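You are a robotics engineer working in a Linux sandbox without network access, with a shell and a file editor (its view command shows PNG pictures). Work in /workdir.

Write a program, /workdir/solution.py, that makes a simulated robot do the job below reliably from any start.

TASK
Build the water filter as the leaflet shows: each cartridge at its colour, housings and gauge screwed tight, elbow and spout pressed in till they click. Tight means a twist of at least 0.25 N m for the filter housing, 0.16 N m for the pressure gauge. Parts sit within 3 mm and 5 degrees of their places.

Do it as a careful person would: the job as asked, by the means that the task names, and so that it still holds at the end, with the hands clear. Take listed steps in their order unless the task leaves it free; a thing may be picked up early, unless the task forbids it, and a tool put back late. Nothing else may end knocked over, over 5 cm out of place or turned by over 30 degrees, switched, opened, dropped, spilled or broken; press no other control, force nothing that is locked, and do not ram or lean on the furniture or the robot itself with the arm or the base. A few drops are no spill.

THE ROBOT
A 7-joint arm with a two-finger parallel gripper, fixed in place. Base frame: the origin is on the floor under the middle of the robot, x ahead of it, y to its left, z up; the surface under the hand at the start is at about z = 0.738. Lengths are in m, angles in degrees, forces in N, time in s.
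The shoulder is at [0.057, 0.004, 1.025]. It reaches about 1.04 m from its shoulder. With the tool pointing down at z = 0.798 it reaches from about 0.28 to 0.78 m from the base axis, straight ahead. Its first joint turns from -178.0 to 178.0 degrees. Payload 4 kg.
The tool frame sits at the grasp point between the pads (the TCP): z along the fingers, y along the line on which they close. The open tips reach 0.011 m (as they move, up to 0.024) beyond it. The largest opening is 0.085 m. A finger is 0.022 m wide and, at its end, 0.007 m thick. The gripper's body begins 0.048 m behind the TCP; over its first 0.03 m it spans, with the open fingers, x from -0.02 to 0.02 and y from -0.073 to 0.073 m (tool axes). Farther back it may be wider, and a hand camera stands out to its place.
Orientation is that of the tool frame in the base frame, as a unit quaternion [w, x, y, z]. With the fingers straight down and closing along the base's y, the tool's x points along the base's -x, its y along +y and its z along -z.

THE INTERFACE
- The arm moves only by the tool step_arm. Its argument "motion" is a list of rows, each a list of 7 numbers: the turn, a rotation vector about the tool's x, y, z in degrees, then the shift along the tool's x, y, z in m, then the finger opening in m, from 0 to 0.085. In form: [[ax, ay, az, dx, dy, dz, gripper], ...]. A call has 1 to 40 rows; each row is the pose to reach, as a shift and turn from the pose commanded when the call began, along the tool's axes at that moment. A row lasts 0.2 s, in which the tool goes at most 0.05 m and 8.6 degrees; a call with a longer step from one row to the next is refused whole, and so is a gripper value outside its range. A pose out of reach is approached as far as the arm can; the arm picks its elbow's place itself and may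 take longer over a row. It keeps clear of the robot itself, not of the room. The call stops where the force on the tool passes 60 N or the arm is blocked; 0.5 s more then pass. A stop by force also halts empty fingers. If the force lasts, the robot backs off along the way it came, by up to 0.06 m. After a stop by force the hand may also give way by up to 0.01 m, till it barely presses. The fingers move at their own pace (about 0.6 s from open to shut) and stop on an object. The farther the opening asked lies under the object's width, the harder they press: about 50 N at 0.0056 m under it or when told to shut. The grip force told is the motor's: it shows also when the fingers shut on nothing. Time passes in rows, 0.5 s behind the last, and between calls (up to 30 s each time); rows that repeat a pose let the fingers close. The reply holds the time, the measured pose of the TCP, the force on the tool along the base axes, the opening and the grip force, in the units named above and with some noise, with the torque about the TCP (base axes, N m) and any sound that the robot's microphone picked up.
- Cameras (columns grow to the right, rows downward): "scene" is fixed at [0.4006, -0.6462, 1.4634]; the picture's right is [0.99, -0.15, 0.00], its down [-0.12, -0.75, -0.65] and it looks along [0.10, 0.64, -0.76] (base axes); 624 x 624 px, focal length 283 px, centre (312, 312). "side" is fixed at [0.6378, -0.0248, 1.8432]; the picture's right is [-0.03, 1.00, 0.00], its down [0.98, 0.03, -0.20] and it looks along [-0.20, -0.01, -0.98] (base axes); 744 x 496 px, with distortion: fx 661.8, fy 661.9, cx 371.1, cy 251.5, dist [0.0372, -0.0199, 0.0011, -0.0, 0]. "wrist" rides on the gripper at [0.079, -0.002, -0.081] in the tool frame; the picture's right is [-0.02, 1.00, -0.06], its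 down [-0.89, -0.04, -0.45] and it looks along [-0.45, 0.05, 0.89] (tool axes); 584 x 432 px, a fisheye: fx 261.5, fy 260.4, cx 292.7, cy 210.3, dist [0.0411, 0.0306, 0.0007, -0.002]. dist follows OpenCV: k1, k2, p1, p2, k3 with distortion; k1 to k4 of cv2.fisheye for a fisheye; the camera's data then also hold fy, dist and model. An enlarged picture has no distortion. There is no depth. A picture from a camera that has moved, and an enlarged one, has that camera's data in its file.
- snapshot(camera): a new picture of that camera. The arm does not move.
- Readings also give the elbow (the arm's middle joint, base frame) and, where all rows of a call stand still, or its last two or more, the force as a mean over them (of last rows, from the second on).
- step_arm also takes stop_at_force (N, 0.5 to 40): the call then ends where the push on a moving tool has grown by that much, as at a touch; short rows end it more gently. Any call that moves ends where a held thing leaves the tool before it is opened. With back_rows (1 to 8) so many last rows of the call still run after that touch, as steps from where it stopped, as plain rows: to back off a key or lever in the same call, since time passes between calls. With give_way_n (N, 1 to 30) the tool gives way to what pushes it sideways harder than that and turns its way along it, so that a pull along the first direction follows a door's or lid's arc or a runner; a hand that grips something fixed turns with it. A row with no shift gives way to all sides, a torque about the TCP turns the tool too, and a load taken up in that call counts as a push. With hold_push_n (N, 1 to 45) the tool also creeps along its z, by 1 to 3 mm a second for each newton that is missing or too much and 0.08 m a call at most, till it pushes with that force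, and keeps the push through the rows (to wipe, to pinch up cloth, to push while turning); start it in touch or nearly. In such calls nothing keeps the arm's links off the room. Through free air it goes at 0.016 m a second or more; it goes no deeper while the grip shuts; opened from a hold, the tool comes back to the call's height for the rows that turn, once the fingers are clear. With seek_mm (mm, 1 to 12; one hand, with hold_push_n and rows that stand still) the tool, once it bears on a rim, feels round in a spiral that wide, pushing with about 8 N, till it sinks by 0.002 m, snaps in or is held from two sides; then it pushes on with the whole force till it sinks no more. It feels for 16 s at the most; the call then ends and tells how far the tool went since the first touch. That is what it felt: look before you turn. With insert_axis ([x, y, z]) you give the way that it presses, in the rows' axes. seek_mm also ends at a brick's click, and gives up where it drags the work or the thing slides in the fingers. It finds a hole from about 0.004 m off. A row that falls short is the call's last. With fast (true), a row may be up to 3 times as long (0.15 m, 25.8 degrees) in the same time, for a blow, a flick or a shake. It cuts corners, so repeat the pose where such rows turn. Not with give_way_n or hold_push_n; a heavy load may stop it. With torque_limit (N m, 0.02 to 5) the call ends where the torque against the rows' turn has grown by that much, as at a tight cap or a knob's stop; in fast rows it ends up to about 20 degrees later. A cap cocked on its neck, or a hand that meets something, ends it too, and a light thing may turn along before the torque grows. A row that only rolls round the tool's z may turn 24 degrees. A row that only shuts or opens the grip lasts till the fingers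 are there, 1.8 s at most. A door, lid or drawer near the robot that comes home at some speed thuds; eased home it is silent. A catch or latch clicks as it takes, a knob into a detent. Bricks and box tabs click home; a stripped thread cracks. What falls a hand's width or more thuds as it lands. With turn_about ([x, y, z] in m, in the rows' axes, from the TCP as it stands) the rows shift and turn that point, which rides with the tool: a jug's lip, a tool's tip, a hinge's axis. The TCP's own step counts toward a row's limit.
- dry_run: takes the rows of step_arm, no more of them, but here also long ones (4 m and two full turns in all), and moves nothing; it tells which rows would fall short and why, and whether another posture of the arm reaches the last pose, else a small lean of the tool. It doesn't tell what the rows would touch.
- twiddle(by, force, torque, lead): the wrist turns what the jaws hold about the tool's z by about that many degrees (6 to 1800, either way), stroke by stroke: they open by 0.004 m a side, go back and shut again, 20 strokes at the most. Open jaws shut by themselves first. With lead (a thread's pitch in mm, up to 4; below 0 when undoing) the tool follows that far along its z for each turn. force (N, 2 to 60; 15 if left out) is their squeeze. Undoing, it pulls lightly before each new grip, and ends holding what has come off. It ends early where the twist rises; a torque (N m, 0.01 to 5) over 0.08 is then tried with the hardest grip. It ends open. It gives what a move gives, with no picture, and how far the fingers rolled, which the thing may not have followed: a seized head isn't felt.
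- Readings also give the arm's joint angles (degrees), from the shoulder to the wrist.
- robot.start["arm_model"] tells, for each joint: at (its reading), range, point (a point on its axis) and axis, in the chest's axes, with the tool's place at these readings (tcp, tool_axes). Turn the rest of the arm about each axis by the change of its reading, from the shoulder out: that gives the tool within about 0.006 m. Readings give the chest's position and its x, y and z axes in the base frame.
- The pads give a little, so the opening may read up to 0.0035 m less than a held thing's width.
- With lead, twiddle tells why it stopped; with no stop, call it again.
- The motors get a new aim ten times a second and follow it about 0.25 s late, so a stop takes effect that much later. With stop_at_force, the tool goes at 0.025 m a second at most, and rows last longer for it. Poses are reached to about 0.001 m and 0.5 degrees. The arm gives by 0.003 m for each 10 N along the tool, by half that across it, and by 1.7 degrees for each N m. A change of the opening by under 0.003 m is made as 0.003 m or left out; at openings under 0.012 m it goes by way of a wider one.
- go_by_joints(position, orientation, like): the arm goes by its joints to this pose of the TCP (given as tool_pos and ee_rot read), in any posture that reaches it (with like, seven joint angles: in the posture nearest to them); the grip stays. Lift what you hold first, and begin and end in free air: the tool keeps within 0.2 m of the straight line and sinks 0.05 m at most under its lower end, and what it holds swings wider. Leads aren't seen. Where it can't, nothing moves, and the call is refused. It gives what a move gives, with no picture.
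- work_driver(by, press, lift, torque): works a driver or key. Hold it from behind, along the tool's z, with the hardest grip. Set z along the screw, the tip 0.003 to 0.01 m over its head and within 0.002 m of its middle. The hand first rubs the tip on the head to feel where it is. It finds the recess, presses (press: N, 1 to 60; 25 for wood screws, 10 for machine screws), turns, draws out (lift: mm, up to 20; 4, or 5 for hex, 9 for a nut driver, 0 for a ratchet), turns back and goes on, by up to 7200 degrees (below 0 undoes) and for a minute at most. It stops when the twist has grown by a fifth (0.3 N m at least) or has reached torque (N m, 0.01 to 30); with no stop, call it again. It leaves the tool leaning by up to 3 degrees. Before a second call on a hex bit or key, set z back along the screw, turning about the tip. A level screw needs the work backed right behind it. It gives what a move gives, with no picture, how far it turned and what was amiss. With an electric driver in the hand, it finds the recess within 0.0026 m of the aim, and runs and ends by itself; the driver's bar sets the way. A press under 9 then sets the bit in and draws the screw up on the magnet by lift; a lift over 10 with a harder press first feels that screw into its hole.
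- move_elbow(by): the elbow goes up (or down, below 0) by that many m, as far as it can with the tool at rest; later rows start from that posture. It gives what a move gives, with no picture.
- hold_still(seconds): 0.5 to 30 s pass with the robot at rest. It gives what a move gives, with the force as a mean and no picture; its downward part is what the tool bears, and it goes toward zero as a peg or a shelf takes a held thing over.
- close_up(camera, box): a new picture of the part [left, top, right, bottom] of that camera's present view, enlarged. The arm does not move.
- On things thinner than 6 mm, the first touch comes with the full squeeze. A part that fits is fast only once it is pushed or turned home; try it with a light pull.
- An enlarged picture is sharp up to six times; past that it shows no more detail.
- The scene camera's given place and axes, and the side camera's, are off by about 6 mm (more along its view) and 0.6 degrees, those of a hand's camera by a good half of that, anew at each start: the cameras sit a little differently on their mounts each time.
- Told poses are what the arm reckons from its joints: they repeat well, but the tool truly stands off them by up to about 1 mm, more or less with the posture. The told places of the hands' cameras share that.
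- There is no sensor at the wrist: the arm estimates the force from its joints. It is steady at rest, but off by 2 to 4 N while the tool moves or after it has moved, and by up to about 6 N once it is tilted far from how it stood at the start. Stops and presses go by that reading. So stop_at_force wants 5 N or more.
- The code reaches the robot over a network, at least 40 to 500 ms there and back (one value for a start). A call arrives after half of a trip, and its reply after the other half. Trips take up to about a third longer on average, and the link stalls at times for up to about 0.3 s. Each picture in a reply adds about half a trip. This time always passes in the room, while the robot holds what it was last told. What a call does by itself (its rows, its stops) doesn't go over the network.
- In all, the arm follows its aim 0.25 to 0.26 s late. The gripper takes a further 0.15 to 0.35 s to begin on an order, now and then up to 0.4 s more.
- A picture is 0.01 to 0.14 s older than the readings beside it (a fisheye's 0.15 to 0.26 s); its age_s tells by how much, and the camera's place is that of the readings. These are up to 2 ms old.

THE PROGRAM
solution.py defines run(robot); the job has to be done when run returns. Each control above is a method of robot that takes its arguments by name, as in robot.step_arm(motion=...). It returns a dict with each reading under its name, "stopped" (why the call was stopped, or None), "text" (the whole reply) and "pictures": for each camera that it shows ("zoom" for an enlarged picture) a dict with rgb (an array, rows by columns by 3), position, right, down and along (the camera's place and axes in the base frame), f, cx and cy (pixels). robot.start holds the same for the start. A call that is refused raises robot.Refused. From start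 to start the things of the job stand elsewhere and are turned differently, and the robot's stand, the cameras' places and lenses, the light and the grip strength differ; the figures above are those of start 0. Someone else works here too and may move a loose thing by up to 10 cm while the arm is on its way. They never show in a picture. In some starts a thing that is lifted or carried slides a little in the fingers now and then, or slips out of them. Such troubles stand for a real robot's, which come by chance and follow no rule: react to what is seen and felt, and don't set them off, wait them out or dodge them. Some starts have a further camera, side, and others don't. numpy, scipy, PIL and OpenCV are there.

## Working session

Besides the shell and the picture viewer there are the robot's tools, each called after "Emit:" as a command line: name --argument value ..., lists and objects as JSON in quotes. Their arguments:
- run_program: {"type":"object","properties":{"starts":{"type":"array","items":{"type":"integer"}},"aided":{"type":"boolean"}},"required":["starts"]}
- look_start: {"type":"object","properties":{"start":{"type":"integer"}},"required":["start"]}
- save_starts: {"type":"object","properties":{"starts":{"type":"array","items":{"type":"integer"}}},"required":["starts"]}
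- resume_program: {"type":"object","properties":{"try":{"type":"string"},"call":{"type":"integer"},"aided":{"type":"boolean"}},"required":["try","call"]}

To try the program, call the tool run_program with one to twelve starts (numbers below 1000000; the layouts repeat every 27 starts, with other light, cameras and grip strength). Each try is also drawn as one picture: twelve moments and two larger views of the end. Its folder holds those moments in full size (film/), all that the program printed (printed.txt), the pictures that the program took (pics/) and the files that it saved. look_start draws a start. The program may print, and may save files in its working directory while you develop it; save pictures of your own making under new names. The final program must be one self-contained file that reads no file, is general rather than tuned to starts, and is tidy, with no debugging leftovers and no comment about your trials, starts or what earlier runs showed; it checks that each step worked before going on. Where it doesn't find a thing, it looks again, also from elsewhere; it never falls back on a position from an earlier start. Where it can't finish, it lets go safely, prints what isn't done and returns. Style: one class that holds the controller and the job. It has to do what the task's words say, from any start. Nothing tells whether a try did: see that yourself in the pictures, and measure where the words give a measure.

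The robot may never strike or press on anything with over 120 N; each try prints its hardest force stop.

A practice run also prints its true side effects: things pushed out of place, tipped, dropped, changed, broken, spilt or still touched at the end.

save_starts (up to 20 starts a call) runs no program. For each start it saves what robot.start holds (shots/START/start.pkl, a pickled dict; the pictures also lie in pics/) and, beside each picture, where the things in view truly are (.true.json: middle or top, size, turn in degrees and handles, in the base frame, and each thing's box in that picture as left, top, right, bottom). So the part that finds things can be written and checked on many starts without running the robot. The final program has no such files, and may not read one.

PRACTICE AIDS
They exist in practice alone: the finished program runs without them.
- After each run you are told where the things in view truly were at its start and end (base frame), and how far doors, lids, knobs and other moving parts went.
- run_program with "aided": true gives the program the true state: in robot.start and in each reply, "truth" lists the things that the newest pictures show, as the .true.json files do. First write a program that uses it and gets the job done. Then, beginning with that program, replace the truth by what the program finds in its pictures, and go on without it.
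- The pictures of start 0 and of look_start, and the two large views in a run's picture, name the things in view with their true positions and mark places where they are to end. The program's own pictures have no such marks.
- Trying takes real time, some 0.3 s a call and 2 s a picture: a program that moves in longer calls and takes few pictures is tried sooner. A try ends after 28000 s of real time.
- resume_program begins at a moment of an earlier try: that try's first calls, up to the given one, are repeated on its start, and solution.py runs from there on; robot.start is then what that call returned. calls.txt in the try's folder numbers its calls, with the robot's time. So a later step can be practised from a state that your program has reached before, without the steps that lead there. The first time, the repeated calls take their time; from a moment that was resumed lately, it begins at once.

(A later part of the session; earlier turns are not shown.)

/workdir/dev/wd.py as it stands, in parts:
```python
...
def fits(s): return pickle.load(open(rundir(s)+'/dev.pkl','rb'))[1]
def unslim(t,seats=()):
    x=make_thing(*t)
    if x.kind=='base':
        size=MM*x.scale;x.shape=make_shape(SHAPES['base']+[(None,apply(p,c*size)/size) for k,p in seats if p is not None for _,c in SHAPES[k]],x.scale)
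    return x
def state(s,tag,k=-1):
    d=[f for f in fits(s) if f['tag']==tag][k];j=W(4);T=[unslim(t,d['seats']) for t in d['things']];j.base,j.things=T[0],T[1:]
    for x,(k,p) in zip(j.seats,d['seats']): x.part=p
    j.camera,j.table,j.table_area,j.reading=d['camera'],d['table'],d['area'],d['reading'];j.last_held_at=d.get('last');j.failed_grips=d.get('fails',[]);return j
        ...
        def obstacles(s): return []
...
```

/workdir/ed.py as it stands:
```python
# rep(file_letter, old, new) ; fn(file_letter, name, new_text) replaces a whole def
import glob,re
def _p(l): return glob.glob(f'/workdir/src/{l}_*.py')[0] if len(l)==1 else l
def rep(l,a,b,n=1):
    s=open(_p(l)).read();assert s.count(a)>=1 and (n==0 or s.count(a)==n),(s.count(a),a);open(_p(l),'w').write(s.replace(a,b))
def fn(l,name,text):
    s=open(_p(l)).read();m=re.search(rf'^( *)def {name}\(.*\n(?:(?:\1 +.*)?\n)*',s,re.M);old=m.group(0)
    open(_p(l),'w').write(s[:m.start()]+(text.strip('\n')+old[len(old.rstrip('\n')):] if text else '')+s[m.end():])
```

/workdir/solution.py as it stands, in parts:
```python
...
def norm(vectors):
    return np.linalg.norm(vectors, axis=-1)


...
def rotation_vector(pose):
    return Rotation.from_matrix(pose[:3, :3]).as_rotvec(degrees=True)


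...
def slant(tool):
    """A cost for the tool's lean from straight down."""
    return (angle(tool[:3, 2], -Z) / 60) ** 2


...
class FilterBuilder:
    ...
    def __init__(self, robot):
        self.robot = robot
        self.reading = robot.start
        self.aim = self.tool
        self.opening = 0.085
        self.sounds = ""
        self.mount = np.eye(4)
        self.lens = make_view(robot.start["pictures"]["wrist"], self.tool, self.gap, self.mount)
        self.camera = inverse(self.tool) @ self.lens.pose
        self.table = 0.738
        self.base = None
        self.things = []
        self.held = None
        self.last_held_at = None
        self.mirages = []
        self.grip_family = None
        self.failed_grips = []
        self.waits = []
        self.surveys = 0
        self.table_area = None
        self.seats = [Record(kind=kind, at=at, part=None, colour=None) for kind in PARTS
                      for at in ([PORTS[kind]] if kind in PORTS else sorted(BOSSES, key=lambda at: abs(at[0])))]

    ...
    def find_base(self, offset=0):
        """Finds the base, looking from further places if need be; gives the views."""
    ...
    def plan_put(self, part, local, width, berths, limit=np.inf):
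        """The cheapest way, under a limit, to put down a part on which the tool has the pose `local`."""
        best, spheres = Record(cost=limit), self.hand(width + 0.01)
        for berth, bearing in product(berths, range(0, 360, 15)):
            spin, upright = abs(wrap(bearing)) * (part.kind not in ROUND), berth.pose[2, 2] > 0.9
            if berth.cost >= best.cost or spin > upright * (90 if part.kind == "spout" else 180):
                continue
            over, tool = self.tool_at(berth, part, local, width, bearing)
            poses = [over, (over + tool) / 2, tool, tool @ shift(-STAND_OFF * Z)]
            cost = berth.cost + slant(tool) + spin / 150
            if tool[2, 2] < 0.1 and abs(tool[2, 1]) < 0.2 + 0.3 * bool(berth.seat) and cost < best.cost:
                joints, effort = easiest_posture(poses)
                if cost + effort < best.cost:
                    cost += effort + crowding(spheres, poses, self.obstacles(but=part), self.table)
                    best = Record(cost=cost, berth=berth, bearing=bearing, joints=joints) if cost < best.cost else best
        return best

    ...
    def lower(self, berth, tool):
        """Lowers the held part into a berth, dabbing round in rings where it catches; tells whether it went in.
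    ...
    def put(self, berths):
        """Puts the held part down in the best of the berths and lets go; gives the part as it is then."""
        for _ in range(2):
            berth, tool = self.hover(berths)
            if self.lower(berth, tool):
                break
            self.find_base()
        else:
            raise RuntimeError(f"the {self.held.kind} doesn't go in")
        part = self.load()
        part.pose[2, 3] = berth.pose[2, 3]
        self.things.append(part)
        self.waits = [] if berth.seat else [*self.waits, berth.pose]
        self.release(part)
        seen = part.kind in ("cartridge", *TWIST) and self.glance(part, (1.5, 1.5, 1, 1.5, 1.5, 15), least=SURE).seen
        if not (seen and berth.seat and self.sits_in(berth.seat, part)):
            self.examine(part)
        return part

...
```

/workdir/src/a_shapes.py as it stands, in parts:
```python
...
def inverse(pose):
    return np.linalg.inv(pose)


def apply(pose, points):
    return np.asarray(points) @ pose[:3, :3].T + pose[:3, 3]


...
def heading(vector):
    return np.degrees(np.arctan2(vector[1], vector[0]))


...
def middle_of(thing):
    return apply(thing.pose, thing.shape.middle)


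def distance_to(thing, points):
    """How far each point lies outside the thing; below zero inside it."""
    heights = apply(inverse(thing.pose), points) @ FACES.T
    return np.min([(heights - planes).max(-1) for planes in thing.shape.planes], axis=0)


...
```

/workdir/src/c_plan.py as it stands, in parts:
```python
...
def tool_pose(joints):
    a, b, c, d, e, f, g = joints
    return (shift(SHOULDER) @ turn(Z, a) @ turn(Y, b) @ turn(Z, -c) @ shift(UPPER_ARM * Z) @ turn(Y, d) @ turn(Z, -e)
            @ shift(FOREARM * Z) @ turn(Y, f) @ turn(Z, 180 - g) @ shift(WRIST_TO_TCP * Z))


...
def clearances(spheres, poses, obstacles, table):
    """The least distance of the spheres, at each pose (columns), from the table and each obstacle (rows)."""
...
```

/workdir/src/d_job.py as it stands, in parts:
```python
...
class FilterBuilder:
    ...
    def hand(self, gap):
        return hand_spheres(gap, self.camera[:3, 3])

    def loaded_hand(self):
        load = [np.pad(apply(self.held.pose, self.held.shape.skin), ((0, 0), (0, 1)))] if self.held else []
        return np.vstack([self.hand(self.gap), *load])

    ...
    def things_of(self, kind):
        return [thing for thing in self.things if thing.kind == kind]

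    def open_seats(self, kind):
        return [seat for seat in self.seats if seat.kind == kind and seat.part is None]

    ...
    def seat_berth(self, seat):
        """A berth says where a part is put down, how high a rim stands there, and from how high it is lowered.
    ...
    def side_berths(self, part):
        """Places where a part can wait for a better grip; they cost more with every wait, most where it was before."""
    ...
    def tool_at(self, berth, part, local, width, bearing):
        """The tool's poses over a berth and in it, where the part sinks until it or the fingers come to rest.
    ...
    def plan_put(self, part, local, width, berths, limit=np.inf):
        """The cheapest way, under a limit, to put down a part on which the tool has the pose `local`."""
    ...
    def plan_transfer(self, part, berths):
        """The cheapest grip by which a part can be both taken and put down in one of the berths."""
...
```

```bash
cd /workdir; cat > /tmp/t.py <<'EOF'
exec(open('/workdir/dev/wd.py').read())
np.set_printoptions(precision=1,suppress=True,linewidth=200)
run='053_start1073'
j=state(run,'next',0);p=j.things_of('elbow')[0];seat=j.open_seats('elbow')[0]
B=[j.seat_berth(seat),*j.side_berths(p)];g=j.plan_transfer(p,B);q=j.plan_put(p,g.local,g.width,B)
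o,t=j.tool_at(q.berth,p,g.local,g.width,q.bearing)
print(g.family,g.cost,q.bearing,bool(q.berth.seat),t[:3,2]*100,clearances(j.hand(.028),[t],j.obstacles(but=p),j.table)[:2,0]*1e3)
s=j.things_of('spout')[0];print('spout',s.pose[:3,3]*1e3,middle_of(s)*1e3,heading(s.pose[:,0]))
F=fits(run)
for f in F:
    if 'truth' in f:
        T={x['name']:x for x in f['truth']}
        print(f.get('i'),f['tag'],f['views'][0][0],[(k[:8],v['centre'],v['yaw'],v['tilt']) for k,v in T.items() if 'spout' in k or 'block' in k])
EOF
./py /tmp/t.py | cut -c1-220 | head -24; awk '($1>554 && $1<592) || ($1>683 && $1<716)' runs/053_start1073/log.txt | cut -c1-170
```

```text
(12, 0) 4.4409535044593795 285 True [ 33.3  90.7 -25.8] [30.   2.7]
spout [ 723.8 -204.2  749.7] [ 739.1 -232.5  828. ] 27.74984600508244
None prestock 1 [('swan-nec', [0.738, -0.23, 0.831], 28.0, 4), ('fitting ', [0.646, -0.243, 0.756], -62.0, 0)]
None prestock 1 [('swan-nec', [0.738, -0.23, 0.831], 28.0, 4), ('fitting ', [0.646, -0.243, 0.756], -62.0, 0)]
0 exam 17 [('swan-nec', [0.738, -0.23, 0.831], 28.0, 4), ('fitting ', [0.646, -0.243, 0.756], -62.0, 0)]
2 refit 19 [('swan-nec', [0.738, -0.23, 0.831], 28.0, 4), ('fitting ', [0.646, -0.243, 0.756], -62.0, 0)]
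3 load 20 [('swan-nec', [0.739, -0.232, 0.831], 28.0, 6), ('fitting ', [0.646, -0.243, 0.756], -62.0, 0)]
4 refit 21 [('swan-nec', [0.739, -0.232, 0.831], 28.0, 6)]
5 load 22 [('swan-nec', [0.739, -0.232, 0.831], 28.0, 6)]
6 refit 26 [('swan-nec', [0.739, -0.232, 0.831], 28.0, 6)]
7 load 27 [('swan-nec', [0.739, -0.232, 0.831], 28.0, 6)]
8 load 31 [('swan-nec', [0.739, -0.232, 0.831], 28.0, 6), ('fitting ', [0.646, -0.243, 0.756], -62.0, 0)]
9 load 38 [('swan-nec', [0.548, 0.101, 0.768], 31.0, 91), ('fitting ', [0.652, -0.248, 0.756], -59.0, 0)]
None prestock 45 [('swan-nec', [0.548, 0.101, 0.768], 31.0, 91), ('fitting ', [0.655, -0.254, 0.756], -57.0, 0)]
10 exam 61 [('swan-nec', [0.548, 0.101, 0.768], 31.0, 91), ('fitting ', [0.655, -0.254, 0.756], -57.0, 0)]
12 refit 63 [('swan-nec', [0.548, 0.101, 0.768], 31.0, 91), ('fitting ', [0.655, -0.254, 0.756], -57.0, 0)]
13 load 64 [('swan-nec', [0.548, 0.101, 0.768], 31.0, 91), ('fitting ', [0.655, -0.254, 0.756], -57.0, 0)]
14 FAILED 65 [('swan-nec', [0.548, 0.101, 0.768], 31.0, 91)]
15 FAILED 72 [('swan-nec', [0.548, 0.101, 0.768], 31.0, 91)]
16 load 73 [('swan-nec', [0.548, 0.101, 0.768], 31.0, 91)]
17 exam 74 [('swan-nec', [0.548, 0.101, 0.768], 31.0, 91)]
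19 refit 76 [('swan-nec', [0.548, 0.101, 0.768], 31.0, 91)]
20 refit 77 [('swan-nec', [0.548, 0.101, 0.768], 31.0, 91)]
21 exam 78 [('swan-nec', [0.548, 0.101, 0.768], 31.0, 91)]
 555.3     .step [  0.0  -0.0   0.0 -17.8  -0.0   4.8   0.0] {'stop_at_force': 8} p [ 634.6 -253.9  799.2] F [-2.8  0.4  1.7] Tz 0.04 g 18.1  STOP stopped in row 4: the f
 556.1     .step [-0.2  0.0 -0.0 15.3 -3.1 -7.8  0.0]  p [ 628.5 -252.2  815.6] F [-5.1  0.0 -0.1] Tz -0.17 g 18.1   
 556.1 LOWERED False [-1.7 -0.1 30.3]
 558.4     .go_b [-51  44   0 105  80 -67 -30]  p [ 628.2 -252.6  974.8] F [-4.4 -0.2  0.6] Tz -0.03 g 18.1   
 561.5     .go_b [-18  34   1  97  53 -21 -21]  p [ 779.9 -154.9 1020.3] F [-2.9 -1.3  0.9] Tz 0.2 g 18.1   
 567.1     .go_b [40 14  0 82  0 67 -1]  p [ 437.2  326.1 1090.6] F [-0.4 -0.3  1.5] Tz 0.01 g 18.1   
 572.0     .go_b [ 6 14  0 83  0 66 -1]  p [ 555.9   50.5 1090.1] F [-1.9 -0.1 -0.3] Tz 0.02 g 18.1   
 576.9     .go_b [-28  14   1  82   0  67   0]  p [ 495.5 -243.0 1090.2] F [ 0.4  0.1 -1.1] Tz -0.09 g 18.1   
 585.9     .go_b [-43  47   0  95  45 -21  -6]  p [ 657.8 -439.0  878.7] F [-4.0  0.0 -0.1] Tz 0.21 g 18.1   
 589.1     .go_b [-51  65  -1 101  74 -69 -12]  p [ 630.4 -251.5  815.6] F [-4.1 -0.6  1.4] Tz 0.15 g 18.1   
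 590.1   #9 load elbow sc 0.86 moved [ 0.1 -0.1  0.2] [-0.0  0.4  0.3] err [ 0.5 -1.0  0.1] tilt 0.2/0 yaw 118.4/119.0
 591.1     .step [-0.2 -0.1  0.5 -0.0 -0.3 -0.0  0.0]  p [ 630.6 -251.4  815.8] F [-3.3  0.8  1.6] Tz -0.02 g 18.1   
 591.1 LOWER tool [ 630.1 -251.9  785.4] depth 3.6
 684.0     .step [  0.0   0.0   0.0 -17.7   0.1   4.8   0.0] {'stop_at_force': 8} p [ 634.1 -253.0  799.0] F [-3.5  0.4  4.2] Tz -0.04 g 18.1  STOP stopped in row 4: the 
 684.7     .step [ 0.6  0.1 -0.0 15.5 -2.4 -7.8  0.0]  p [ 628.6 -251.7  814.9] F [-5.0  0.3 -0.1] Tz -0.15 g 18.1   
 684.7 LOWERED False [-1.5  0.2 29.5]
 687.0     .go_b [-51  44  -1 105  80 -66 -31]  p [ 629.3 -252.9  974.6] F [-4.8  0.1  0.6] Tz -0.18 g 18.1   
 690.2     .go_b [-19  34   0  97  52 -20 -20]  p [ 779.8 -154.8 1019.5] F [-3.3  0.5  1.6] Tz 0.06 g 18.1   
 695.6     .go_b [40 14  0 83  0 67 -1]  p [ 437.1  326.8 1090.1] F [-0.4 -0.5 -0.2] Tz 0.17 g 18.1   
 700.7     .go_b [ 7 14  1 83  0 66  0]  p [ 556.0   51.0 1090.3] F [0.6 0.8 0.7] Tz 0.01 g 18.1   
 705.6     .go_b [-28  14   1  83   0  66   0]  p [ 495.0 -243.2 1090.1] F [-1.0 -1.2  0.7] Tz 0.05 g 18.1   
 707.9 SETBACK RuntimeError: the elbow doesn't go in < f put
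 712.3     .go_b [ 7 49  0 54  0 76  0]  p [680.1  80.3 916.2] F [-0.3 -0.9 -1.0] Tz 0.03 g 18.1   
```

```bash
cd /workdir && cat dev/few.py; ls runs/053_start1073/pics | grep png | sed -n 30,42p | tr '\n' ' '
```

```text
import cv2,numpy as np,glob,sys
d='/workdir/runs/051_start1073/pics/'
ns=sys.argv[1:]
I=[cv2.resize(cv2.imread(glob.glob(d+n+'_*.png')[0]),(400,400),interpolation=cv2.INTER_AREA) for n in ns]
for n,i in zip(ns,I): cv2.putText(i,n,(3,15),0,.6,(0,255,255),2)
I+=[I[0]*0]*(-len(I)%3)
cv2.imwrite('/workdir/dev/sheet.png',np.vstack([np.hstack(I[i:i+3]) for i in range(0,len(I),3)]))
214_zoom.png 308_wrist.png 311_wrist.png 315_wrist.png 320_zoom.png 414_wrist.png 416_zoom.png 419_wrist.png 421_zoom.png 424_wrist.png 426_zoom.png 431_zoom.png 526_wrist.png 
```

```bash
cd /workdir && sed -i "s#^d=.*#d='/workdir/runs/'+sys.argv[1]+'/pics/'#; s/ns=sys.argv\[1:\]/ns=sys.argv[2:]/" dev/few.py && python dev/few.py 053_start1073 320 414 419 424 426 431
```

```text
(no output)
```

View /workdir/dev/sheet.png

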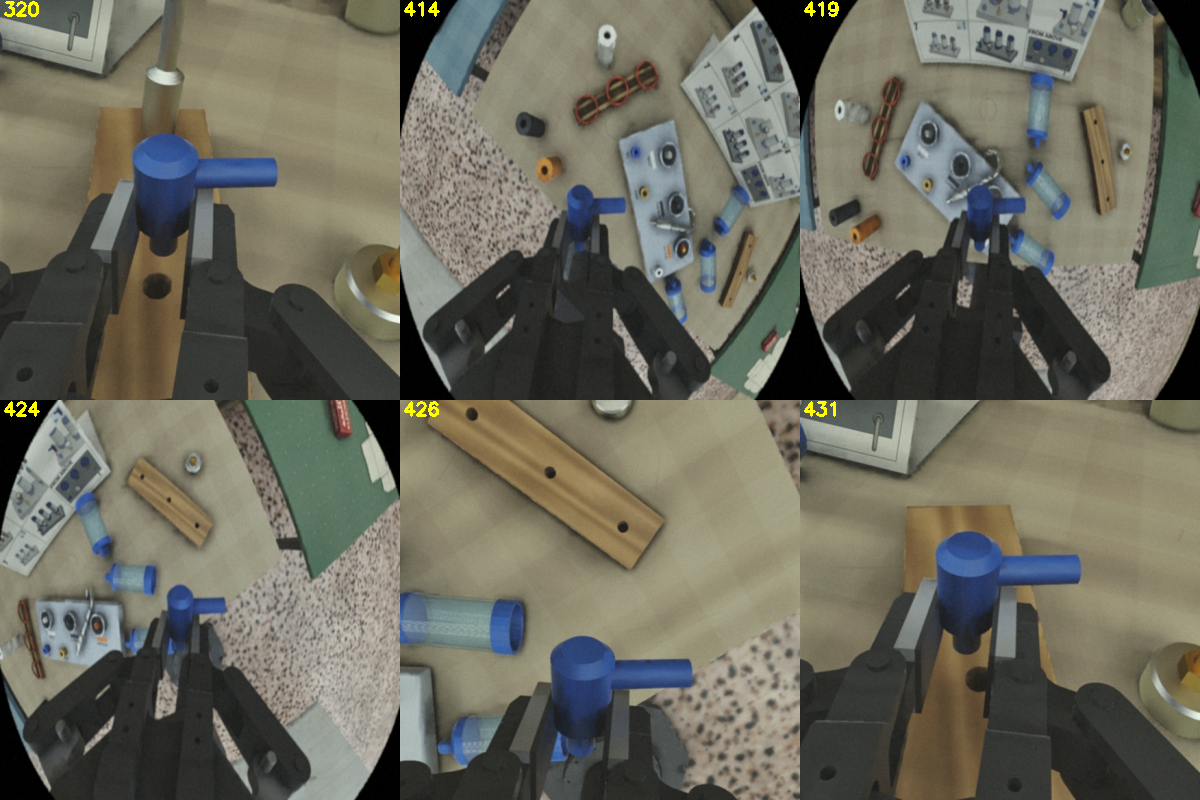

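```bash
cd /workdir && grep HEARD runs/053_start1073/log.txt | cut -c1-200; cat > /tmp/t.py <<'EOF'
exec(open('/workdir/dev/wd.py').read())
np.set_printoptions(precision=1,suppress=True,linewidth=200)
run='053_start1073'
j=state(run,'setback',0);F=fits(run)
f=[f for f in F if f.get('i')==8][0];held=unslim(f['after']);held.pose=inverse(f['views'][0][2])@held.pose;j.held=held
S=j.loaded_hand();sp=j.things_of('spout')
print([t.kind for t in j.things],apply(sp[0].pose,sp[0].shape.cloud)[:,2].max())
Q=np.array([[-51,65,-1,101,74,-69,-12],[-51,44,0,105,80,-67,-30],[-18,34,1,97,53,-21,-21],[40,14,0,82,0,67,-1.]])
for a,b in zip(Q,Q[1:]):
    P=[tool_pose(q) for q in np.linspace(a,b,12)]
    print(np.array([(distance_to(sp[0],apply(p,S[:,:3]))-S[:,3]).min()*1e3 for p in P]))
EOF
./py /tmp/t.py; ls runs/053_start1073/film
```

```text
 478.8     .step [ 0.2  0.4  0.1  3.3 -1.9  0.7  0.0]  p [ 629.4 -251.9  801.0] F [-4.9 -0.2  1.3] Tz -0.1 g 18.1 HEARD thud  
 981.5     .step [ 0.0  0.0  0.0 -0.5 -0.2  2.0  0.0]  p [545.8 278.8 827.0] F [-10.1  -4.8  29.9] Tz -0.04 g 18.1 HEARD snap  
['leaflet', 'block', 'housing', 'housing', 'housing', 'cartridge', 'cartridge', 'cartridge', 'ring', 'ring', 'ring', 'rest', 'spout', 'gauge'] 0.907984037766465
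[67.2 67.4 70.1 72.1 72.4 72.8 73.3 73.9 74.6 79.7 86.6 98. ]
[ 98.   84.1  71.6  60.4  55.2  59.3  64.1  71.   85.4  99.1 106.6 123.4]
[123.4 155.  186.7 216.5 245.  275.3 308.6 346.7 400.4 446.  500.7 554.4]
00_0s.png
01_32s.png
02_114s.png
03_175s.png
04_224s.png
05_278s.png
06_385s.png
07_476s.png
08_589s.png
09_729s.png
10_996s.png
11_1134s.png
```

```bash
cd /workdir && python -c "
import cv2
a=cv2.imread('runs/053_start1073/film/07_476s.png');print(a.shape)
cv2.imwrite('dev/sheet.png',a)"; awk '($1>474 && $1<482)' runs/053_start1073/log.txt | cut -c1-170
```

```text
(400, 640, 3)
 474.5     .step [-0.0  0.1  0.1  2.6  0.4 -1.9  0.0]  p [ 628.1 -252.3  801.4] F [-4.3  0.0  0.9] Tz -0.02 g 18.1   
 475.8     .step [  0.0   0.0  -0.0 -18.3  -0.0   4.9   0.0] {'stop_at_force': 8} p [ 627.9 -252.2  798.9] F [-4.0 -0.5  3.0] Tz -0.04 g 18.1  STOP stopped in row 4: the 
 476.6     .step [ 0.3  0.2 -0.1  3.2  1.7  0.3  0.0]  p [ 628.9 -253.4  800.6] F [-3.6 -0.4 -0.3] Tz -0.02 g 18.1   
 478.0     .step [ -0.2  -0.1  -0.2 -16.6   0.3   4.9   0.0] {'stop_at_force': 8} p [ 630.1 -255.8  802.3] F [-3.6 -0.3  4.8] Tz -0.1 g 18.1  STOP stopped in row 4: the f
 478.8     .step [ 0.2  0.4  0.1  3.3 -1.9  0.7  0.0]  p [ 629.4 -251.9  801.0] F [-4.9 -0.2  1.3] Tz -0.1 g 18.1 HEARD thud  
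 480.1     .step [ -0.4  -0.6   0.0 -16.9   2.0   5.3   0.0] {'stop_at_force': 8} p [ 631.3 -252.2  799.3] F [-4.0  0.5  3.6] Tz -0.08 g 18.1  STOP stopped in row 4: the 
 481.0     .step [ 0.2  0.1 -0.2  3.4  0.6  1.0  0.0]  p [ 631.9 -251.8  801.0] F [-5.3 -0.8  1.5] Tz -0.08 g 18.1   
```

View /workdir/dev/sheet.png

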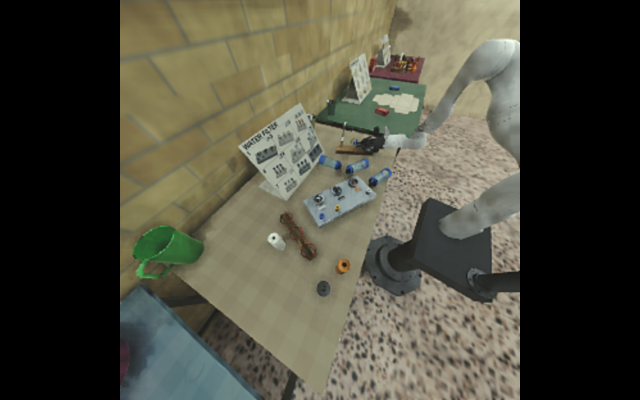

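```bash
cd /workdir && cat > /tmp/e.py <<'EOF'
from ed import *
rep('d','''        self.waits = []
        self.surveys = 0
''','''        self.waits = []
        self.jams = []
        self.surveys = 0
''')
rep('d','''            cost = berth.cost + slant(tool) + spin / 150
''','''            jammed = any(norm((tool - jam)[:3, 3]) < 0.03 and norm(rotation_vector(inverse(jam) @ tool)) < 25
                         for jam in self.jams)
            cost = berth.cost + slant(tool) + spin / 150 + 2.5 * jammed
''')
rep('d','''            if self.lower(berth, tool):
                break
            self.find_base()
''','''            if self.lower(berth, tool):
                break
            self.jams.append(tool)
            self.find_base()
''')
EOF
PYTHONPATH=. python /tmp/e.py && ./mk && python /tmp/lint.py; awk 'length>120' solution.py; cp solution.py dev/keep/candidateG.py; rm -rf /tmp/src_G; cp -r src /tmp/src_G
python - <<'EOF'
print([(s,s%27) for s in (1080,1081,1082,1093,1096,1097,1100,1101)])
EOF
```

```text
unused ['run', '__init__']
attrs []
[(1080, 0), (1081, 1), (1082, 2), (1093, 13), (1096, 16), (1097, 17), (1100, 20), (1101, 21)]
```

Emit:
run_program --starts '[1073,1080,1081,1082,1093,1096]'

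```text
start 1073: the program ran to its end; ended at 1714 s after 937 calls; force stops 0; side effects: none; picture: runs/054_start1073/film.png
truly, at the start (base frame, m): filter base middle [0.531, 0.146, 0.773], turned -116.0 degrees; sealing ring middle [0.517, 0.426, 0.76], turned 71.0 degrees; white cartridge middle [0.626, 0.472, 0.793], turned -13.0 degrees; sealing ring middle [0.599, 0.398, 0.76], turned -129.0 degrees; black cartridge middle [0.399, 0.498, 0.793], turned -92.0 degrees; sealing ring middle [0.681, 0.37, 0.76], turned 71.0 degrees; orange cartridge middle [0.379, 0.41, 0.793], turned 5.0 degrees; filter housing middle [0.424, -0.079, 0.771], turned 70.0 degrees; filter housing middle [0.562, -0.091, 0.771], turned 61.0 degrees; filter housing middle [0.7, -0.041, 0.771], turned -175.0 degrees; pressure gauge middle [0.697, -0.335, 0.762], turned -75.0 degrees; inlet elbow middle [0.523, -0.316, 0.75], turned 153.0 degrees; swan-neck spout middle [0.738, -0.23, 0.831], turned 28.0 degrees
truly, at the end (base frame, m): filter base middle [0.531, 0.146, 0.773], turned -116.0 degrees; sealing ring middle [0.562, 0.131, 0.779], turned 35.0 degrees; white cartridge middle [0.608, 0.222, 0.828], turned -95.0 degrees; sealing ring middle [0.607, 0.222, 0.779], turned 134.0 degrees; black cartridge middle [0.563, 0.131, 0.828], turned -126.0 degrees; sealing ring middle [0.517, 0.038, 0.779], turned 109.0 degrees; orange cartridge middle [0.518, 0.04, 0.828], turned -41.0 degrees; filter housing middle [0.518, 0.039, 0.848], turned -170.0 degrees; filter housing middle [0.608, 0.222, 0.848], turned 69.0 degrees; filter housing middle [0.563, 0.13, 0.848], turned 70.0 degrees; pressure gauge middle [0.512, 0.212, 0.803], turned 168.0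 degrees; inlet elbow middle [0.553, 0.294, 0.802], turned -117.0 degrees; swan-neck spout middle [0.408, 0.061, 0.859], turned -116.0 degrees
Setback: the fingers met something on their way to the ring
The housing is tight at 0.78 N m.
The housing is tight at 0.79 N m.
The housing is tight at 1.13 N m.
Setback: the gauge has moved
The gauge is tight at 1.06 N m.
The elbow clicked.
The spout clicked.
The filter is built.

start 1080: the program ran to its end; ended at 1664 s after 940 calls; force stops 0; side effects: none; picture: runs/054_start1080/film.png
truly, at the start (base frame, m): filter base middle [0.476, 0.026, 0.767], turned -20.0 degrees; sealing ring middle [0.348, 0.266, 0.757], turned 108.0 degrees; white cartridge middle [0.389, -0.271, 0.787], turned -59.0 degrees; sealing ring middle [0.436, 0.247, 0.757], turned 91.0 degrees; black cartridge middle [0.66, 0.371, 0.787], turned -175.0 degrees; sealing ring middle [0.526, 0.233, 0.757], turned 61.0 degrees; orange cartridge middle [0.646, 0.305, 0.787], turned 153.0 degrees; filter housing middle [0.412, 0.338, 0.802], turned -134.0 degrees; filter housing middle [0.484, -0.216, 0.765], turned -129.0 degrees; filter housing middle [0.644, -0.232, 0.765], turned -108.0 degrees; pressure gauge middle [0.495, -0.393, 0.757], turned -14.0 degrees; inlet elbow middle [0.481, -0.474, 0.745], turned 135.0 degrees; swan-neck spout middle [0.591, -0.372, 0.823], turned -2.0 degrees; seal rest middle [0.436, 0.249, 0.746], turned -100.0 degrees
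truly, at the end (base frame, m): filter base middle [0.478, 0.036, 0.767], turned -24.0 degrees; sealing ring middle [0.582, 0.027, 0.773], turned 80.0 degrees; white cartridge middle [0.403, 0.108, 0.82], turned -14.0 degrees; sealing ring middle [0.403, 0.107, 0.773], turned 74.0 degrees; black cartridge middle [0.493, 0.067, 0.82], turned -79.0 degrees; sealing ring middle [0.493, 0.067, 0.773], turned -160.0 degrees; orange cartridge middle [0.582, 0.027, 0.82], turned 117.0 degrees; filter housing middle [0.492, 0.067, 0.839], turned 154.0 degrees; filter housing middle [0.403, 0.107, 0.839], turned 80.0 degrees; filter housing middle [0.582, 0.027, 0.839], turned -124.0 degrees; pressure gauge middle [0.415, 0.015, 0.796], turned 92.0 degrees; inlet elbow middle [0.335, 0.051, 0.795], turned -24.0 degrees; swan-neck spout middle [0.565, -0.079, 0.85], turned -24.0 degrees
Setback: the ring slipped out of the fingers
The housing is tight at 0.78 N m.
The housing is tight at 1.04 N m.
The housing is tight at 0.65 N m.
The gauge is tight at 0.87 N m.
The elbow clicked.
The spout clicked.
The filter is built.

start 1081: the program ran to its end; ended at 1900 s after 1067 calls; force stops 0; side effects: none; picture: runs/054_start1081/film.png
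truly, at the start (base frame, m): filter base middle [0.535, 0.103, 0.77], turned 28.0 degrees; sealing ring middle [0.339, 0.303, 0.758], turned 102.0 degrees; white cartridge middle [0.478, 0.562, 0.792], turned -19.0 degrees; sealing ring middle [0.431, 0.322, 0.758], turned 101.0 degrees; black cartridge middle [0.385, 0.474, 0.792], turned -91.0 degrees; sealing ring middle [0.528, 0.34, 0.758], turned 102.0 degrees; orange cartridge middle [0.393, 0.414, 0.792], turned 167.0 degrees; filter housing middle [0.375, -0.147, 0.768], turned -166.0 degrees; filter housing middle [0.509, -0.099, 0.768], turned -111.0 degrees; filter housing middle [0.675, -0.095, 0.768], turned 160.0 degrees; pressure gauge middle [0.562, -0.361, 0.76], turned -114.0 degrees; inlet elbow middle [0.482, -0.261, 0.747], turned -113.0 degrees; swan-neck spout middle [0.682, -0.305, 0.83], turned -12.0 degrees; fitting block middle [0.601, -0.256, 0.753], turned -102.0 degrees; seal rest middle [0.431, 0.322, 0.748], turned -79.0 degrees
truly, at the end (base frame, m): filter base middle [0.535, 0.104, 0.77], turned 28.0 degrees; sealing ring middle [0.609, 0.184, 0.777], turned 71.0 degrees; white cartridge middle [0.426, 0.087, 0.827], turned 56.0 degrees; sealing ring middle [0.425, 0.088, 0.777], turned 69.0 degrees; black cartridge middle [0.518, 0.136, 0.827], turned -155.0 degrees; sealing ring middle [0.517, 0.136, 0.777], turned 69.0 degrees; orange cartridge middle [0.61, 0.185, 0.827], turned 128.0 degrees; filter housing middle [0.426, 0.087, 0.847], turned 43.0 degrees; filter housing middle [0.61, 0.184, 0.847], turned 45.0 degrees; filter housing middle [0.518, 0.136, 0.847], turned 62.0 degrees; pressure gauge middle [0.511, 0.038, 0.802], turned 49.0 degrees; inlet elbow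 middle [0.429, -0.006, 0.801], turned 29.0 degrees; swan-neck spout middle [0.687, 0.101, 0.859], turned 28.0 degrees
Setback: the cartridge slipped out of the fingers
The housing is tight at 0.70 N m.
The housing is tight at 0.74 N m.
The housing is tight at 0.56 N m.
Setback: the fingers missed the gauge
The gauge is tight at 0.69 N m.
Setback: the elbow slipped out of the fingers
Setback: a move was stopped: the held thing left the tool; the commanded pose is now the measured one
The elbow clicked.
Setback: the elbow isn't home
The spout clicked.
The filter is built.

start 1082: the program ran to its end; ended at 1665 s after 733 calls; force stops 0; side effects: none; picture: runs/054_start1082/film.png
truly, at the start (base frame, m): filter base middle [0.499, 0.12, 0.77], turned -8.0 degrees; sealing ring middle [0.433, 0.255, 0.76], turned 107.0 degrees; white cartridge middle [0.667, 0.394, 0.79], turned 97.0 degrees; sealing ring middle [0.506, 0.285, 0.76], turned 109.0 degrees; black cartridge middle [0.435, 0.439, 0.79], turned -152.0 degrees; sealing ring middle [0.592, 0.321, 0.76], turned 107.0 degrees; orange cartridge middle [0.737, 0.375, 0.79], turned 38.0 degrees; filter housing middle [0.376, -0.043, 0.768], turned -69.0 degrees; filter housing middle [0.505, -0.07, 0.768], turned 118.0 degrees; filter housing middle [0.681, -0.097, 0.768], turned -57.0 degrees; pressure gauge middle [0.463, -0.219, 0.76], turned -8.0 degrees; inlet elbow middle [0.341, -0.188, 0.748], turned 106.0 degrees; swan-neck spout middle [0.537, -0.326, 0.825], turned -13.0 degrees; seal rest middle [0.511, 0.288, 0.75], turned -69.0 degrees
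truly, at the end (base frame, m): filter base middle [0.499, 0.12, 0.77], turned -8.0 degrees; sealing ring middle [0.599, 0.14, 0.776], turned 79.0 degrees; white cartridge middle [0.408, 0.167, 0.822], turned 85.0 degrees; sealing ring middle [0.503, 0.153, 0.776], turned 89.0 degrees; black cartridge middle [0.504, 0.154, 0.822], turned -172.0 degrees; sealing ring middle [0.407, 0.168, 0.776], turned 103.0 degrees; orange cartridge middle [0.599, 0.14, 0.822], turned 23.0 degrees; filter housing middle [0.408, 0.167, 0.841], turned 38.0 degrees; filter housing middle [0.503, 0.154, 0.841], turned -156.0 degrees; filter housing middle [0.599, 0.14, 0.841], turned -173.0 degrees; pressure gauge middle [0.445, 0.084, 0.799], turned -92.0 degrees; inlet elbow middle [0.359, 0.096, 0.798], turned -8.0 degrees; swan-neck spout middle [0.611, 0.035, 0.852], turned -8.0 degrees
The housing is tight at 0.63 N m.
The housing is tight at 0.87 N m.
The housing is tight at 0.72 N m.
The gauge is tight at 0.75 N m.
The elbow clicked.
The spout clicked.
The filter is built.

start 1093: the program ran to its end; ended at 1805 s after 824 calls; force stops 0; side effects: none; picture: runs/054_start1093/film.png
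truly, at the start (base frame, m): filter base middle [0.564, 0.079, 0.765], turned -4.0 degrees; sealing ring middle [0.572, 0.259, 0.754], turned 80.0 degrees; white cartridge middle [0.414, -0.224, 0.785], turned 119.0 degrees; sealing ring middle [0.663, 0.247, 0.754], turned 97.0 degrees; black cartridge middle [0.504, 0.278, 0.785], turned 142.0 degrees; sealing ring middle [0.753, 0.228, 0.754], turned 80.0 degrees; orange cartridge middle [0.573, 0.364, 0.785], turned -62.0 degrees; filter housing middle [0.404, -0.115, 0.763], turned 17.0 degrees; filter housing middle [0.701, 0.397, 0.8], turned -90.0 degrees; filter housing middle [0.654, -0.152, 0.763], turned 126.0 degrees; pressure gauge middle [0.493, -0.321, 0.769], turned 150.0 degrees; inlet elbow middle [0.388, -0.303, 0.743], turned 144.0 degrees; swan-neck spout middle [0.581, -0.333, 0.821], turned 13.0 degrees; fitting block middle [0.493, -0.321, 0.749], turned -77.0 degrees
truly, at the end (base frame, m): filter base middle [0.564, 0.079, 0.765], turned -5.0 degrees; sealing ring middle [0.469, 0.121, 0.771], turned 80.0 degrees; white cartridge middle [0.469, 0.121, 0.818], turned 158.0 degrees; sealing ring middle [0.567, 0.113, 0.771], turned 89.0 degrees; black cartridge middle [0.567, 0.113, 0.818], turned 31.0 degrees; sealing ring middle [0.665, 0.106, 0.771], turned 1.0 degrees; orange cartridge middle [0.665, 0.106, 0.818], turned -86.0 degrees; filter housing middle [0.665, 0.105, 0.838], turned -122.0 degrees; filter housing middle [0.567, 0.113, 0.838], turned 73.0 degrees; filter housing middle [0.469, 0.121, 0.838], turned -107.0 degrees; pressure gauge middle [0.512, 0.039, 0.794], turned 71.0 degrees; inlet elbow middle [0.424, 0.046, 0.793], turned -5.0 degrees; swan-neck spout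 middle [0.684, 0.0, 0.848], turned -6.0 degrees
Setback: the cartridge slipped out of the fingers
The housing is tight at 1.14 N m.
The housing is tight at 0.95 N m.
The housing is tight at 0.83 N m.
The gauge is tight at 0.88 N m.
The elbow clicked.
The spout clicked.
The filter is built.

start 1096: the program ran to its end; ended at 1427 s after 790 calls; force stops 0; side effects: none; picture: runs/054_start1096/film.png
truly, at the start (base frame, m): filter base middle [0.597, 0.096, 0.76], turned -9.0 degrees; sealing ring middle [0.508, 0.355, 0.75], turned 50.0 degrees; white cartridge middle [0.459, 0.433, 0.78], turned -3.0 degrees; sealing ring middle [0.59, 0.319, 0.75], turned 61.0 degrees; black cartridge middle [0.702, 0.472, 0.78], turned 110.0 degrees; sealing ring middle [0.673, 0.283, 0.75], turned -97.0 degrees; orange cartridge middle [0.533, 0.428, 0.78], turned -101.0 degrees; filter housing middle [0.424, -0.078, 0.759], turned -55.0 degrees; filter housing middle [0.557, -0.067, 0.759], turned 66.0 degrees; filter housing middle [0.704, -0.249, 0.759], turned 43.0 degrees; pressure gauge middle [0.464, -0.336, 0.751], turned -144.0 degrees; inlet elbow middle [0.356, -0.28, 0.739], turned 6.0 degrees; swan-neck spout middle [0.563, -0.302, 0.816], turned -15.0 degrees; seal rest middle [0.59, 0.319, 0.74], turned -114.0 degrees
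truly, at the end (base frame, m): filter base middle [0.596, 0.096, 0.76], turned -9.0 degrees; sealing ring middle [0.506, 0.146, 0.767], turned 22.0 degrees; white cartridge middle [0.507, 0.145, 0.813], turned -31.0 degrees; sealing ring middle [0.602, 0.13, 0.767], turned 44.0 degrees; black cartridge middle [0.602, 0.129, 0.813], turned 77.0 degrees; sealing ring middle [0.697, 0.114, 0.767], turned -106.0 degrees; orange cartridge middle [0.697, 0.114, 0.813], turned -134.0 degrees; filter housing middle [0.507, 0.145, 0.832], turned 115.0 degrees; filter housing middle [0.602, 0.13, 0.832], turned -4.0 degrees; filter housing middle [0.697, 0.114, 0.832], turned 132.0 degrees; pressure gauge middle [0.542, 0.061, 0.789], turned 55.0 degrees; inlet elbow middle [0.457, 0.075, 0.788], turned -9.0 degrees; swan-neck spout middle [0.707, 0.009, 0.842], turned -11.0 degrees
The housing is tight at 0.99 N m.
The housing is tight at 0.99 N m.
The housing is tight at 0.99 N m.
The gauge is tight at 0.72 N m.
The elbow clicked.
The spout clicked.
The filter is built.
```

```bash
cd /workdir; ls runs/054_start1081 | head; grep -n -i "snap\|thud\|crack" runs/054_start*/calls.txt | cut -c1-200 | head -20
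```

```text
calls.txt
film
film.png
pics
printed.txt
solution.py
runs/054_start1073/calls.txt:6:6 13.7 s snapshot
runs/054_start1073/calls.txt:9:9 17.5 s snapshot
runs/054_start1073/calls.txt:12:12 21.2 s snapshot
runs/054_start1073/calls.txt:15:15 26.8 s snapshot
runs/054_start1073/calls.txt:18:18 30.5 s snapshot
runs/054_start1073/calls.txt:21:21 33.5 s snapshot
runs/054_start1073/calls.txt:24:24 37.1 s snapshot
runs/054_start1073/calls.txt:27:27 40.1 s snapshot
runs/054_start1073/calls.txt:30:30 43.9 s snapshot
runs/054_start1073/calls.txt:33:33 48.0 s snapshot
runs/054_start1073/calls.txt:36:36 51.8 s snapshot
runs/054_start1073/calls.txt:39:39 55.5 s snapshot
runs/054_start1073/calls.txt:112:112 250.0 s snapshot
runs/054_start1073/calls.txt:115:115 254.5 s snapshot
runs/054_start1073/calls.txt:118:118 258.1 s snapshot
runs/054_start1073/calls.txt:121:121 261.9 s snapshot
runs/054_start1073/calls.txt:124:124 265.6 s snapshot
runs/054_start1073/calls.txt:127:127 268.8 s snapshot
runs/054_start1073/calls.txt:130:130 271.9 s snapshot
runs/054_start1073/calls.txt:133:133 275.6 s snapshot
```

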